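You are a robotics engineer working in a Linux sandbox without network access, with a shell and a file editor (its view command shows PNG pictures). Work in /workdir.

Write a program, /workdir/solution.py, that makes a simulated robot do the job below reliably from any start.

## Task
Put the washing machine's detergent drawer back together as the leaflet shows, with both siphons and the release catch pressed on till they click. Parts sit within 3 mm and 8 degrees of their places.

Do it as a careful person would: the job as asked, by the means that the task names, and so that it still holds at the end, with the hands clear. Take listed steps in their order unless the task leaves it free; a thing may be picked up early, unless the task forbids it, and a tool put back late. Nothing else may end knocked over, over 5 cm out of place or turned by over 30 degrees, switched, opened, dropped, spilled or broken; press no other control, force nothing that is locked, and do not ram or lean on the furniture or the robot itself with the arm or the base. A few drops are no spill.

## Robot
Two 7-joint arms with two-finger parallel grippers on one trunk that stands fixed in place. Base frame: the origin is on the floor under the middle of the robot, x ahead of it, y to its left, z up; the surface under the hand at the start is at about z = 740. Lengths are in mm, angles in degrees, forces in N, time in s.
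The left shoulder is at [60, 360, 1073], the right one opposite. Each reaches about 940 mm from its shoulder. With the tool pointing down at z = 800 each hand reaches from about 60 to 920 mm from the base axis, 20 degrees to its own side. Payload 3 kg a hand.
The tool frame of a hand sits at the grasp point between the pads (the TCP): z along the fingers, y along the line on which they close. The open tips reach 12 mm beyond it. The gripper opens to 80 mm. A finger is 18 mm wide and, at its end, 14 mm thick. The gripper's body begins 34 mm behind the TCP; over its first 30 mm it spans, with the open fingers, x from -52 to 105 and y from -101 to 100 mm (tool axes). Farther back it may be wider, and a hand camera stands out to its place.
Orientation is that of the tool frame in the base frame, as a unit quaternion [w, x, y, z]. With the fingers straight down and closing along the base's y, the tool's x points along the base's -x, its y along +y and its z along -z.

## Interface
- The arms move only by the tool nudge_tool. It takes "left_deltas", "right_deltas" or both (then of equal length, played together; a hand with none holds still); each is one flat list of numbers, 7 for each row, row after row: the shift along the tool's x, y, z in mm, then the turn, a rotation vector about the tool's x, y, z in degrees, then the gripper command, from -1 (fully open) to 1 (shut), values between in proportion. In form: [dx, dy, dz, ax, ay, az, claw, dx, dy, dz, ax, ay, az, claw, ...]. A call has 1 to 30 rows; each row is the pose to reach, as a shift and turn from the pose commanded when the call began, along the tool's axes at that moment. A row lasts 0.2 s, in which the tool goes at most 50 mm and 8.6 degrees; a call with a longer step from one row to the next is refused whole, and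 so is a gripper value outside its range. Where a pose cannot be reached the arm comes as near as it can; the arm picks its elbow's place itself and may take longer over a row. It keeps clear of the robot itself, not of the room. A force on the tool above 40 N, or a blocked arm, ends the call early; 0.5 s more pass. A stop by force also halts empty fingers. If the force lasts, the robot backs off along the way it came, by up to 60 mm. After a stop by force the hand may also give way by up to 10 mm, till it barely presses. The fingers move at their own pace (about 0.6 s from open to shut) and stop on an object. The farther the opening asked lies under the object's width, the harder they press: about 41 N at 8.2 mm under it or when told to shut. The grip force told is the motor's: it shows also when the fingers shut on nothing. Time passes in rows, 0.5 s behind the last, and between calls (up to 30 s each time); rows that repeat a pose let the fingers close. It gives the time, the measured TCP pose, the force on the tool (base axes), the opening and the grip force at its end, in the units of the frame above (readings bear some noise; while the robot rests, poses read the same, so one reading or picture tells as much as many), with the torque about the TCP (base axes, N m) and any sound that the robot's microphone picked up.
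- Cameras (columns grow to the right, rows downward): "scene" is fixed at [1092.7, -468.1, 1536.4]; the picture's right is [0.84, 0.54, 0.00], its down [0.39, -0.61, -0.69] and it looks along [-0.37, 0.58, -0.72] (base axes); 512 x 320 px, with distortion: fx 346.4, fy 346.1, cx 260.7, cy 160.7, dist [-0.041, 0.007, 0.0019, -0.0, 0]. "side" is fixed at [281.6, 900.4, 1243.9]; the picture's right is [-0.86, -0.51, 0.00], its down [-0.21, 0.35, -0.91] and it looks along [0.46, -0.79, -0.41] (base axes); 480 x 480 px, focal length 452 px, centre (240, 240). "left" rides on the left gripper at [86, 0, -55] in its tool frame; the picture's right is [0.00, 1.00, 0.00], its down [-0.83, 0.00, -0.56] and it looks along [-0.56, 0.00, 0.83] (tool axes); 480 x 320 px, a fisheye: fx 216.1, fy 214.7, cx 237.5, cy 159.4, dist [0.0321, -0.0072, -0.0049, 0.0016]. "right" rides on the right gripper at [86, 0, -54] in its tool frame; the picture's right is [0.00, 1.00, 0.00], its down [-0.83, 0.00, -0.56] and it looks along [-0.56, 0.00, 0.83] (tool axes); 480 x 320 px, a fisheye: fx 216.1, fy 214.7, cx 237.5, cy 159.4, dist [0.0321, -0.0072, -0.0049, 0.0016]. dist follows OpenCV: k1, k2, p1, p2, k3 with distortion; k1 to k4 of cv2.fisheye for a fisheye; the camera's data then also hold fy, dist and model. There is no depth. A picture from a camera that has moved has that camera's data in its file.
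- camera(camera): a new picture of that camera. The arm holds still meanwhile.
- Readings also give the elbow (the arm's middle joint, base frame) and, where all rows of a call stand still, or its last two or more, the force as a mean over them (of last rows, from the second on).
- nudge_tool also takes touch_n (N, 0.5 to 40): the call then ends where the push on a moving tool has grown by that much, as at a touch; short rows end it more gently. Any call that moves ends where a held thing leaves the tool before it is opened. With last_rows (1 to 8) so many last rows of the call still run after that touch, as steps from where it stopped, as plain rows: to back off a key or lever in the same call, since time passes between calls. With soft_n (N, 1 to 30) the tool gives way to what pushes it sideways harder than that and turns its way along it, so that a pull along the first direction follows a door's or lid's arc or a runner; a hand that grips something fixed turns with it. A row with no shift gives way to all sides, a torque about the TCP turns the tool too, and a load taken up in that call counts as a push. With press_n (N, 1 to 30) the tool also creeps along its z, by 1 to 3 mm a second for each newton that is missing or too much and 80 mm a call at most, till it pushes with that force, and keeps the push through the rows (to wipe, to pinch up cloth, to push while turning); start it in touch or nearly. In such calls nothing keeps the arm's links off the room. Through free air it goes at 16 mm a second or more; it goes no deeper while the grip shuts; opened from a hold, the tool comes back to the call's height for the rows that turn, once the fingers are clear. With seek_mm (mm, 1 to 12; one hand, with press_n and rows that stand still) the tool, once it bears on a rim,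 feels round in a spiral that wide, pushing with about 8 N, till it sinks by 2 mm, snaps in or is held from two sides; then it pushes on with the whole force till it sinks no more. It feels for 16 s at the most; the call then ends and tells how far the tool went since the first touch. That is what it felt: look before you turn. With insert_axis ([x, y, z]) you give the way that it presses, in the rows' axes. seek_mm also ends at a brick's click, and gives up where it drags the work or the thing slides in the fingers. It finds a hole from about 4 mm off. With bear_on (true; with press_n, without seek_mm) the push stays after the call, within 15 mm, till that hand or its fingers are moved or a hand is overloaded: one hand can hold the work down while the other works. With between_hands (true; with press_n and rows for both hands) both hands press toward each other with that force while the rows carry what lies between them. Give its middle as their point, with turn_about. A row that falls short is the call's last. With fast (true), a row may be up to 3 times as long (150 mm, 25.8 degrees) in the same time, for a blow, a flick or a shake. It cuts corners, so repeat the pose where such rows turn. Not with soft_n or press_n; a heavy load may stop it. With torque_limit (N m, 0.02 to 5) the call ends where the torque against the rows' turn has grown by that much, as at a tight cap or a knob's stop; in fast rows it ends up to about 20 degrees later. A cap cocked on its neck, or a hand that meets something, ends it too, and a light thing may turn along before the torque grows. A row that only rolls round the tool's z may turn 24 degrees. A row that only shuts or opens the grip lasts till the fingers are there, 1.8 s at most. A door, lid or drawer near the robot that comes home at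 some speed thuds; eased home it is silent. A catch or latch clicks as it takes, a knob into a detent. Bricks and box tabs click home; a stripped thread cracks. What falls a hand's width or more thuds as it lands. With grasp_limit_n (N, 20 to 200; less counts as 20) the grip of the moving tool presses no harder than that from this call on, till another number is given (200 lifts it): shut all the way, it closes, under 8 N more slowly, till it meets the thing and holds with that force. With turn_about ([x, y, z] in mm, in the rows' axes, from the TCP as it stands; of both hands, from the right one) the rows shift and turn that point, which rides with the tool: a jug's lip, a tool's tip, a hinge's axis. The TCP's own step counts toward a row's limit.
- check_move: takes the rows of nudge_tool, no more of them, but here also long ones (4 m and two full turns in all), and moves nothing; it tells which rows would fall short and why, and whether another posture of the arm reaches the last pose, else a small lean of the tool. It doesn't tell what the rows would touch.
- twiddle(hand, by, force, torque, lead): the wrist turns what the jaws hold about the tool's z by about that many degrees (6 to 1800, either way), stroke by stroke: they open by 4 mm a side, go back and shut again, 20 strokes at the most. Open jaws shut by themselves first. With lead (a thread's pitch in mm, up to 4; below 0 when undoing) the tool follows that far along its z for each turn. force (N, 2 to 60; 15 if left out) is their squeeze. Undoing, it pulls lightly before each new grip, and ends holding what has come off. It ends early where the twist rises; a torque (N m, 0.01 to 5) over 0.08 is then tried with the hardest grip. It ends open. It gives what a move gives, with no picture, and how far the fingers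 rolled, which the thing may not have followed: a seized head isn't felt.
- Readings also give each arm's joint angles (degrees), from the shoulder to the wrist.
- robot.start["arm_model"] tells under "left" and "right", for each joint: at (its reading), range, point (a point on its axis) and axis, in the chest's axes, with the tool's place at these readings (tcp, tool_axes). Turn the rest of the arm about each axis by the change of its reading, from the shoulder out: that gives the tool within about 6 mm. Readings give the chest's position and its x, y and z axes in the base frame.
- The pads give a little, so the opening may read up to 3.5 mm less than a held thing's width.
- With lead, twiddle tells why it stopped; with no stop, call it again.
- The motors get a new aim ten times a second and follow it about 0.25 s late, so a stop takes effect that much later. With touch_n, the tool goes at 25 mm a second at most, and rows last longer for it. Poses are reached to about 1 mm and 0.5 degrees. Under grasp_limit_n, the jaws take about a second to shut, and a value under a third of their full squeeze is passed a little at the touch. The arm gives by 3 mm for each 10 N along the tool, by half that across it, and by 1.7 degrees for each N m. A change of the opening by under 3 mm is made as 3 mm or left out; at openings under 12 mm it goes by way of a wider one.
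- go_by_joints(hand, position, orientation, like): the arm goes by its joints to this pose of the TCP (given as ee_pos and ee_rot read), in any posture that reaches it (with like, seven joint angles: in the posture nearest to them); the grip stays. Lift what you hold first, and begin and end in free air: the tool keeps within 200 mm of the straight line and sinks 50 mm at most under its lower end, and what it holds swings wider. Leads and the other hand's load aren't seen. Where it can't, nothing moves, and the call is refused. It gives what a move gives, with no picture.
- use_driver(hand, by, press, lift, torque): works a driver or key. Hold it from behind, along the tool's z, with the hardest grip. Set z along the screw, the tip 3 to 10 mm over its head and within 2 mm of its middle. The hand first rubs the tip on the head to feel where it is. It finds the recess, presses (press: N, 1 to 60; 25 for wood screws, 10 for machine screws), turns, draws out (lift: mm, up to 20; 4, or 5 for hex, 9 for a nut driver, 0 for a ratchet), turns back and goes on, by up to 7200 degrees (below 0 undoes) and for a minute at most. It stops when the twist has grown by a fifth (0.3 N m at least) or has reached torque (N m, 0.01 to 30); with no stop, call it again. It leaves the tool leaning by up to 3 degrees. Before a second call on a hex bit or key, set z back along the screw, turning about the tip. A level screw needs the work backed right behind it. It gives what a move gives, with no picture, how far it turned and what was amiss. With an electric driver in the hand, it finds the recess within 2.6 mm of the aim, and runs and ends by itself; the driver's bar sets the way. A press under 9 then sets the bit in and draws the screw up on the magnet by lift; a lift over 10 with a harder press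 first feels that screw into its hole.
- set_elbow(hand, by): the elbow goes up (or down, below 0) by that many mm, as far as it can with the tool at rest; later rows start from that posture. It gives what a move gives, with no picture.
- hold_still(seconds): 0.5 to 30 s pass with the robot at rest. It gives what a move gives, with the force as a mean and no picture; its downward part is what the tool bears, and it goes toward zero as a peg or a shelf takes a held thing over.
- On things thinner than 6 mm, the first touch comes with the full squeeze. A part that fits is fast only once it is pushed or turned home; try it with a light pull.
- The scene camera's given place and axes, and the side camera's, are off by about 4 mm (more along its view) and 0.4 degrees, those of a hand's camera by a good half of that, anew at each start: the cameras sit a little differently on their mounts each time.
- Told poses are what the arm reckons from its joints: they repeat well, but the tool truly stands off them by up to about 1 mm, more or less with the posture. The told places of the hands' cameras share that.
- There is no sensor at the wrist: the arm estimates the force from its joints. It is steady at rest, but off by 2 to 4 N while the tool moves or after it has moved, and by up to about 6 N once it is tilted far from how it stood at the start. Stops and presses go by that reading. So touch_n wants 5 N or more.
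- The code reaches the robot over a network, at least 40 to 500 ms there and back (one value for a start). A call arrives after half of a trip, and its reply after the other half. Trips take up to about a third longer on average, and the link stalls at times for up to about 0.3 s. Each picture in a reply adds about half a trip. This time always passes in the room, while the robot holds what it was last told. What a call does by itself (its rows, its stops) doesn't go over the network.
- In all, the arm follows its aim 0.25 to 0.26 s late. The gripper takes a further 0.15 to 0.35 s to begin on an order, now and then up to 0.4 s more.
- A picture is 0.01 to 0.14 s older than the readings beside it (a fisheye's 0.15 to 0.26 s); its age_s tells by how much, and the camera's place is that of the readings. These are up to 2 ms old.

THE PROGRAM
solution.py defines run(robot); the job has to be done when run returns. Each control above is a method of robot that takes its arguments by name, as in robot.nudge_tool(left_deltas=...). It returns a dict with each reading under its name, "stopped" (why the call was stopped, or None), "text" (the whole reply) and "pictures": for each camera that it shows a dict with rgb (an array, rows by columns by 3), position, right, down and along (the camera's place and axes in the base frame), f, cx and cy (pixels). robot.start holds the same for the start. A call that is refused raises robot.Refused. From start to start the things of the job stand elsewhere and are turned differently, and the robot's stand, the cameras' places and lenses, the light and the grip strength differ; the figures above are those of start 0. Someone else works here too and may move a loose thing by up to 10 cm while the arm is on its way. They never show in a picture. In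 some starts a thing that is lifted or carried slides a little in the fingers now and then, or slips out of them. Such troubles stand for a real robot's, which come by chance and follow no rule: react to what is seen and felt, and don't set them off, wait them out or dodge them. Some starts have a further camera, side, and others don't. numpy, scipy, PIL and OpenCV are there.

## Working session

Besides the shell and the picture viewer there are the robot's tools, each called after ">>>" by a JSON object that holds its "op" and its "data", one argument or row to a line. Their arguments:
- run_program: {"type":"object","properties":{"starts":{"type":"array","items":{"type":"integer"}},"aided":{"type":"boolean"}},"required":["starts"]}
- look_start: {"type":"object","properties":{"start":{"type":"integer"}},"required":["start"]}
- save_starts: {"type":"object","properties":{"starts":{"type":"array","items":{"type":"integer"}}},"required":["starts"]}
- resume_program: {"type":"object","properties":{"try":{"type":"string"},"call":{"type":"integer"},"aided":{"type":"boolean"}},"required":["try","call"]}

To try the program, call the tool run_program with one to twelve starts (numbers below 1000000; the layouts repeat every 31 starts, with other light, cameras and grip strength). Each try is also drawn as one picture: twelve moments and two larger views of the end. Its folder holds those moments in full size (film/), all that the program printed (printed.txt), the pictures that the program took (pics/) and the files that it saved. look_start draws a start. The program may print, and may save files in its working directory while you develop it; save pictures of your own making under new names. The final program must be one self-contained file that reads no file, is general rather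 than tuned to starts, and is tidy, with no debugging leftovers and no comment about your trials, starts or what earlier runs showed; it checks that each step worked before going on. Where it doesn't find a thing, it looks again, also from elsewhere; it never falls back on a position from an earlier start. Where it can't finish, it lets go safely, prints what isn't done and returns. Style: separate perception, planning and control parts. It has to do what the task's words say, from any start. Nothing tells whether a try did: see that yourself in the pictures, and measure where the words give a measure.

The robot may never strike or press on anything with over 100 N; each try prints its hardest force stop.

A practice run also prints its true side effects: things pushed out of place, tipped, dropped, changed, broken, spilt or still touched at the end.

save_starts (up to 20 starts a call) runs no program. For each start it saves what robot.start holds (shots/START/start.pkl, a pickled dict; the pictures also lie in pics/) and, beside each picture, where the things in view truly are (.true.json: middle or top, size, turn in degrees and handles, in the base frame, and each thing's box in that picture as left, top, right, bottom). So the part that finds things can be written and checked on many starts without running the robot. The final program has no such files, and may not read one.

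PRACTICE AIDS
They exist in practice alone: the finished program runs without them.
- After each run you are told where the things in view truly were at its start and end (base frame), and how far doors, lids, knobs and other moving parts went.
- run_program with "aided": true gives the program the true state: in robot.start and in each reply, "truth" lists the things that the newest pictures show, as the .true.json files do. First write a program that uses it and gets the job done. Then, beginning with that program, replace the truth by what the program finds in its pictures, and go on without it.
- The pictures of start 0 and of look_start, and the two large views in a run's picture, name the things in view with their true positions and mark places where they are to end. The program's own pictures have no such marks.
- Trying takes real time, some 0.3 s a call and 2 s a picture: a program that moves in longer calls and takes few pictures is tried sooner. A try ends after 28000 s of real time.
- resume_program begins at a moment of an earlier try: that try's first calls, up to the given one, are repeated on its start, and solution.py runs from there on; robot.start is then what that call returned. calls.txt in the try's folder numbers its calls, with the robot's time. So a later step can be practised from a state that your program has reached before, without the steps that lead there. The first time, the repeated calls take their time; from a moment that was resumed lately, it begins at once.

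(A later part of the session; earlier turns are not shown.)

View /workdir/tmp/sheet_032_start326.png

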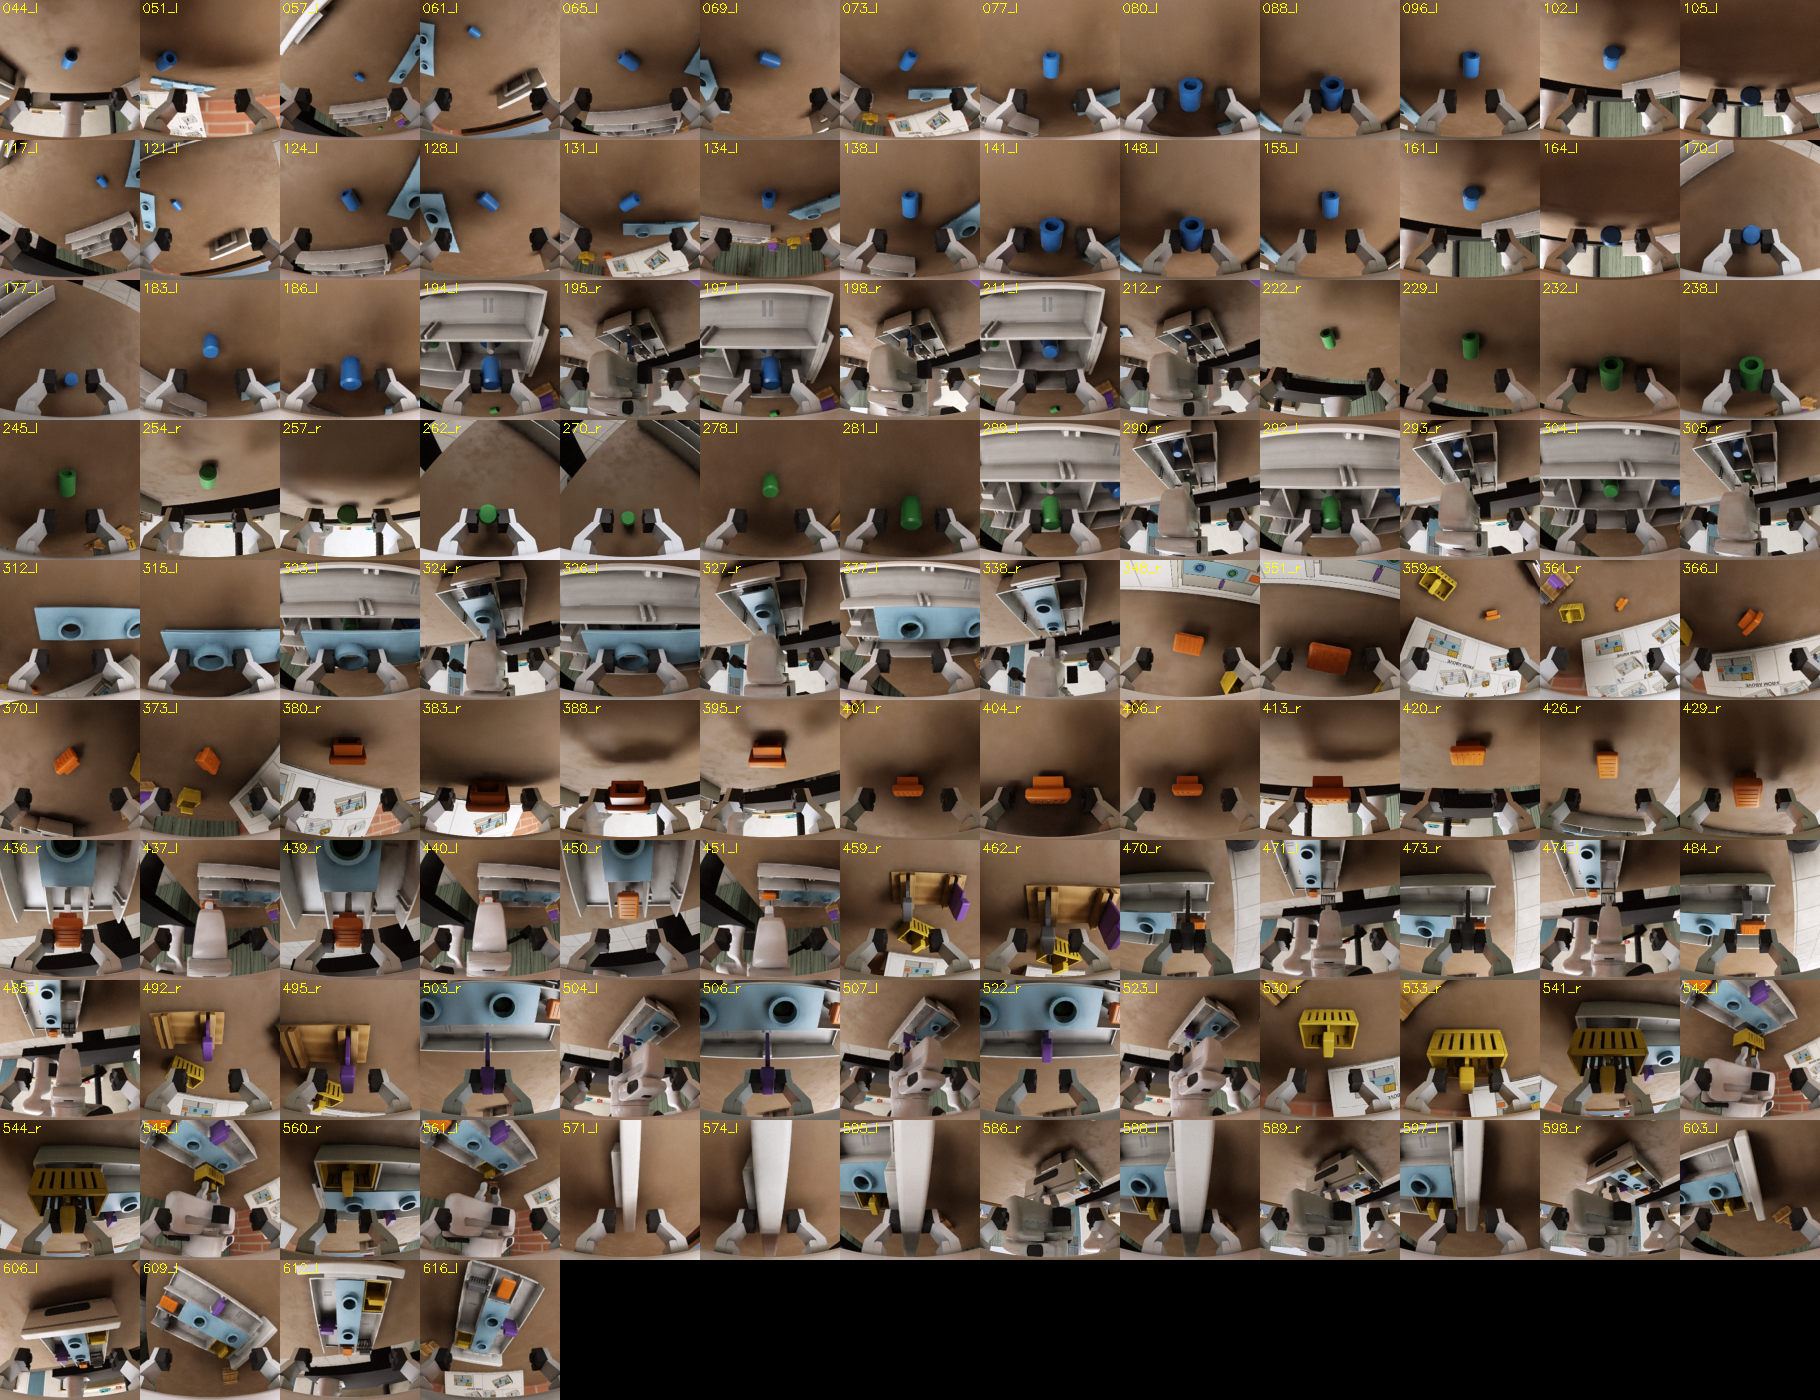

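View /workdir/tmp/sheet_032_start331.png

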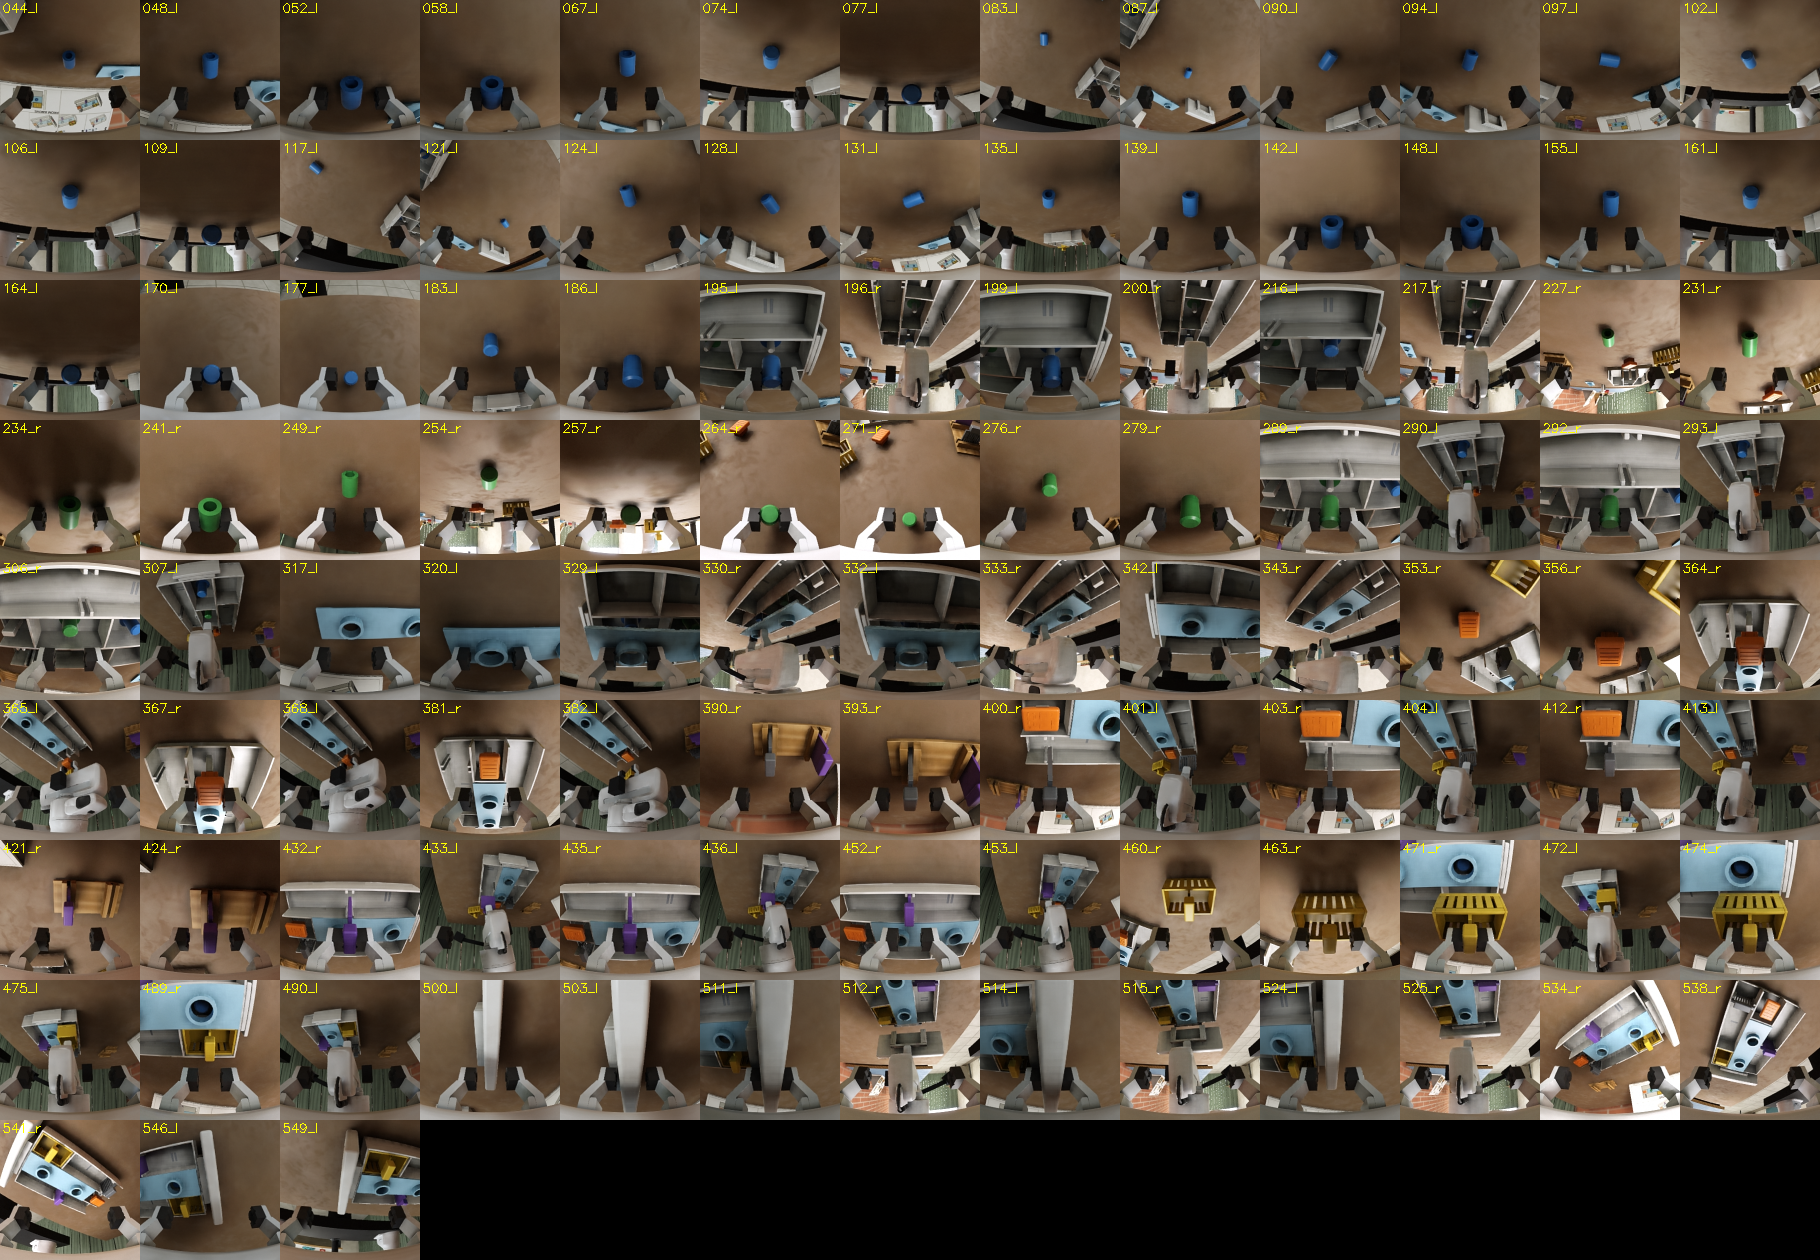

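View /workdir/tmp/sheet_032_start333.png

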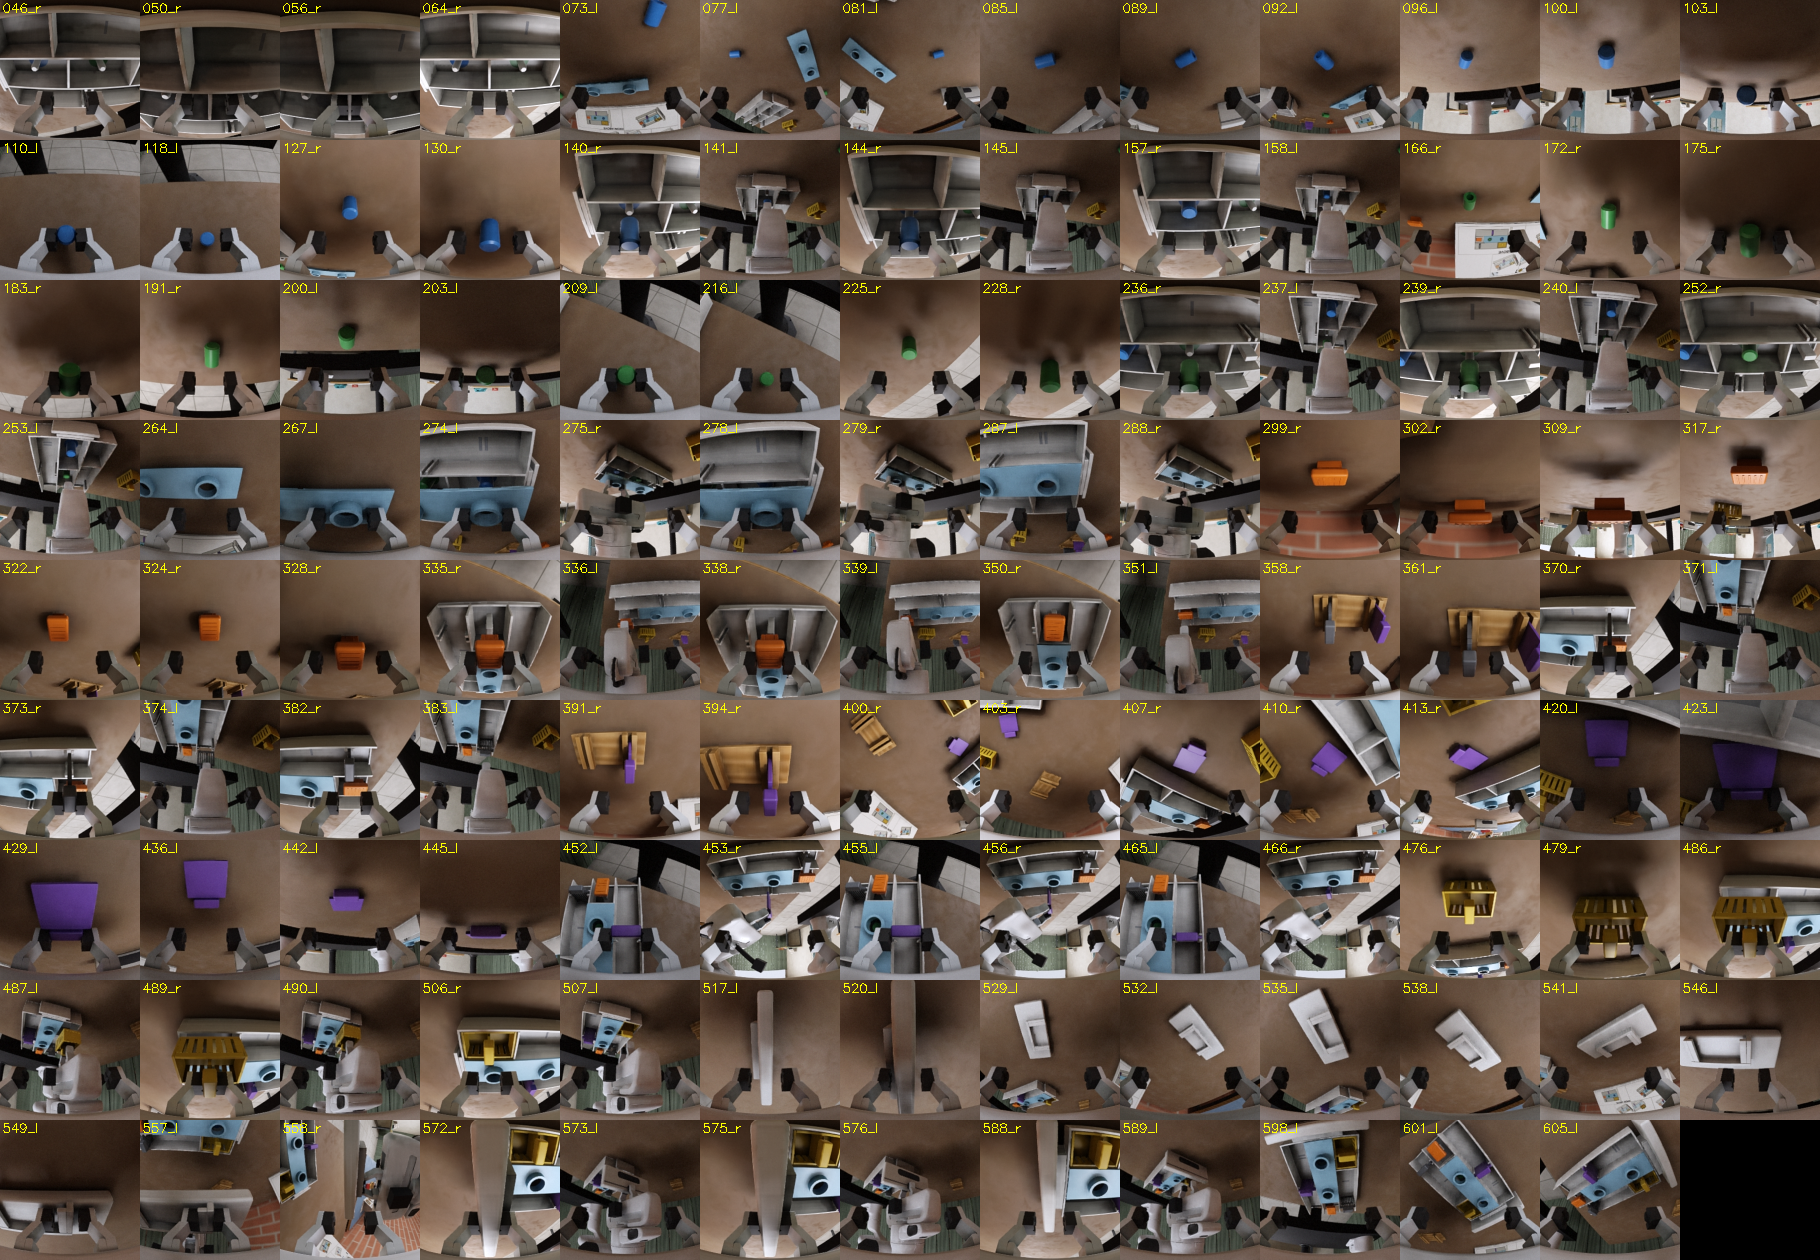

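View /workdir/tmp/sheet_032_start327.png

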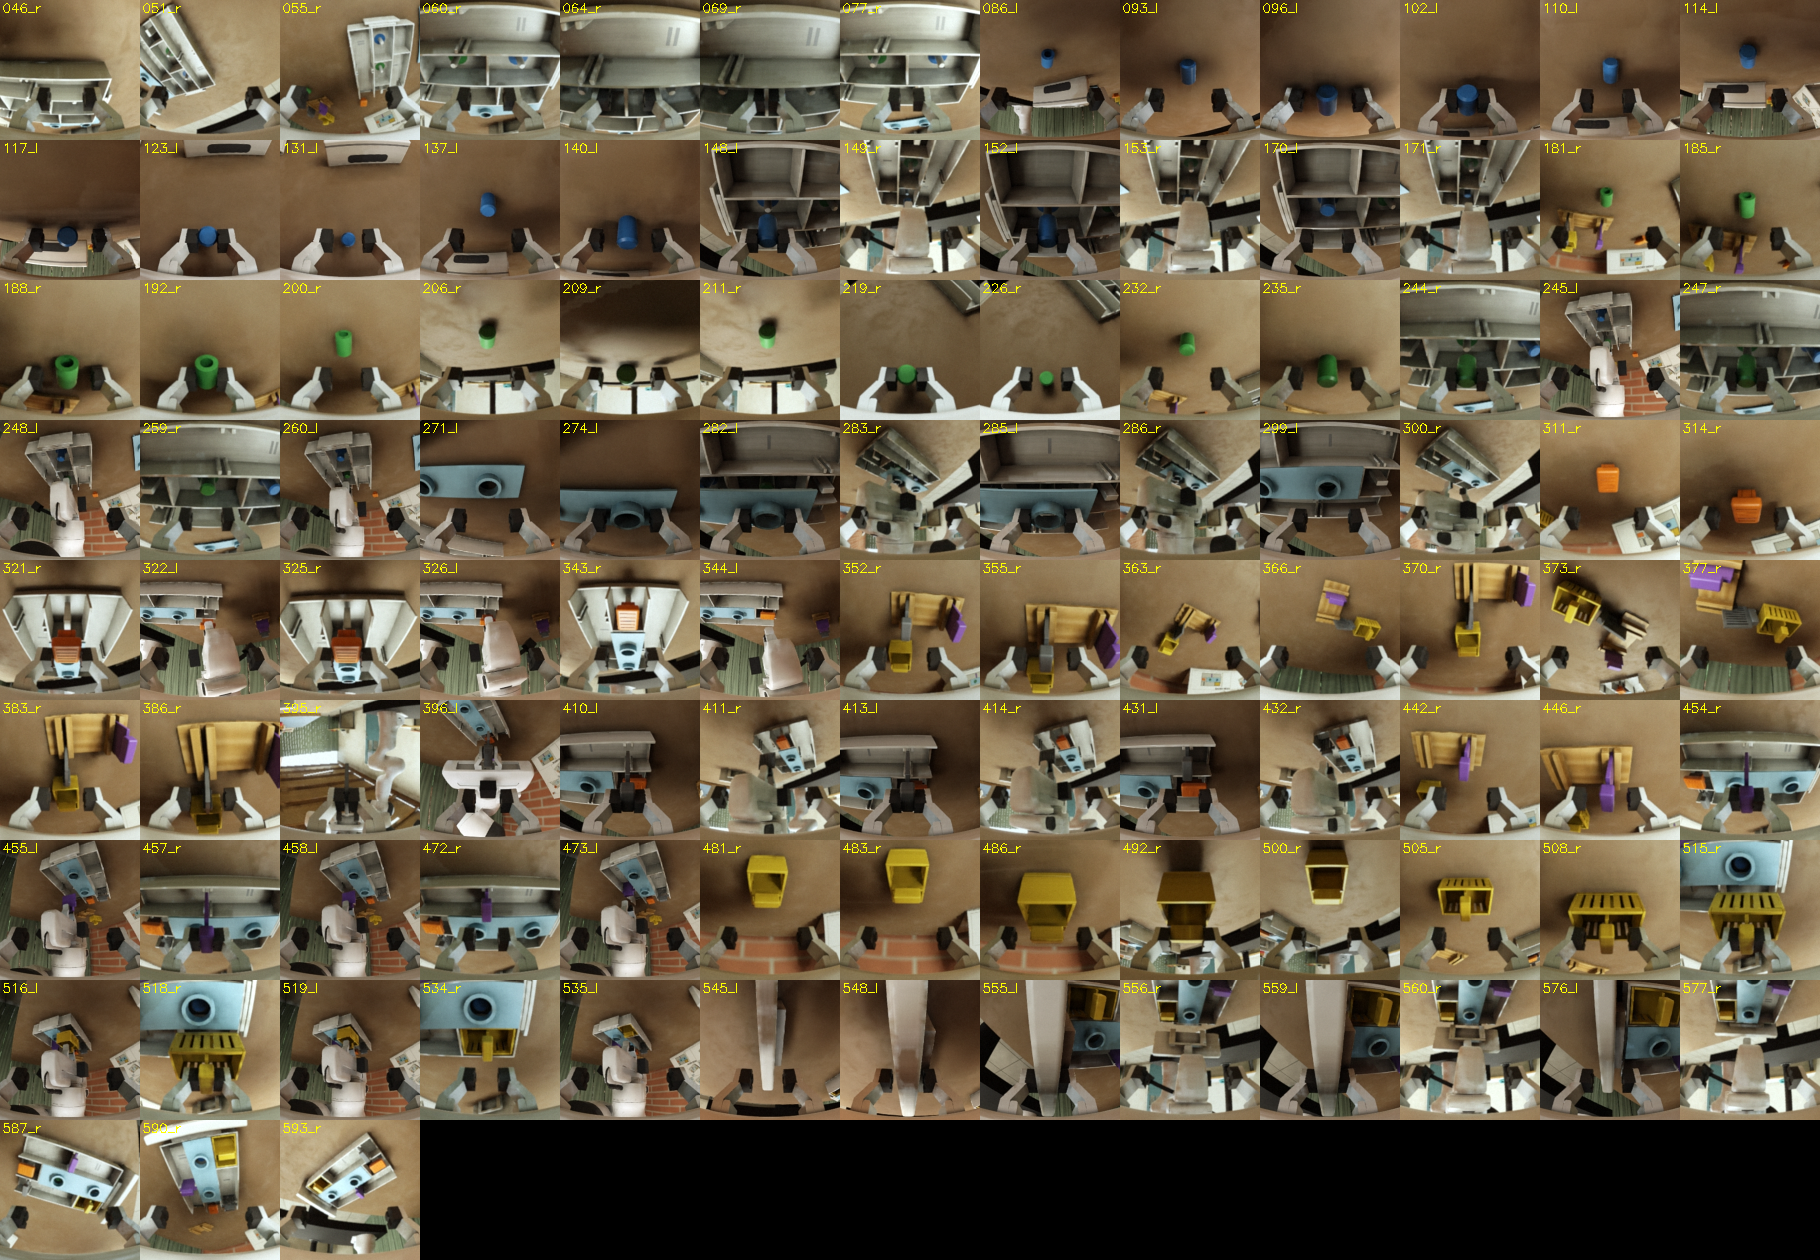

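```bash
cd /workdir && cmp solution.py runs/032_start333/solution.py && echo same && cat > tmp/sheet2.py <<'P'
import sys,glob,os,cv2,numpy as np
rows=[]
for s in sys.argv[2:]:
    fs=sorted(f for f in glob.glob(f'runs/032_start{s}/pics/*.png') if not os.path.basename(f).startswith('000'))[10:]
    ims=[]
    for f in fs:
        im=cv2.resize(cv2.imread(f)[40:320,100:380],(108,108),interpolation=cv2.INTER_AREA)
        cv2.putText(im,s+' '+os.path.basename(f)[:3],(2,11),0,0.38,(0,255,255),1); ims.append(im)
    n=17
    while len(ims)%n: ims.append(0*ims[0])
    rows+=[np.hstack(ims[i:i+n]) for i in range(0,len(ims),n)]
cv2.imwrite(f'tmp/{sys.argv[1]}.png',np.vstack(rows))
P
python tmp/sheet2.py sa 322 323; python tmp/sheet2.py sb 324 325; python tmp/sheet2.py sc 328 329; python tmp/sheet2.py sd 330 332; ls tmp/s[a-d].png
```

```text
same
tmp/sa.png
tmp/sb.png
tmp/sc.png
tmp/sd.png
```

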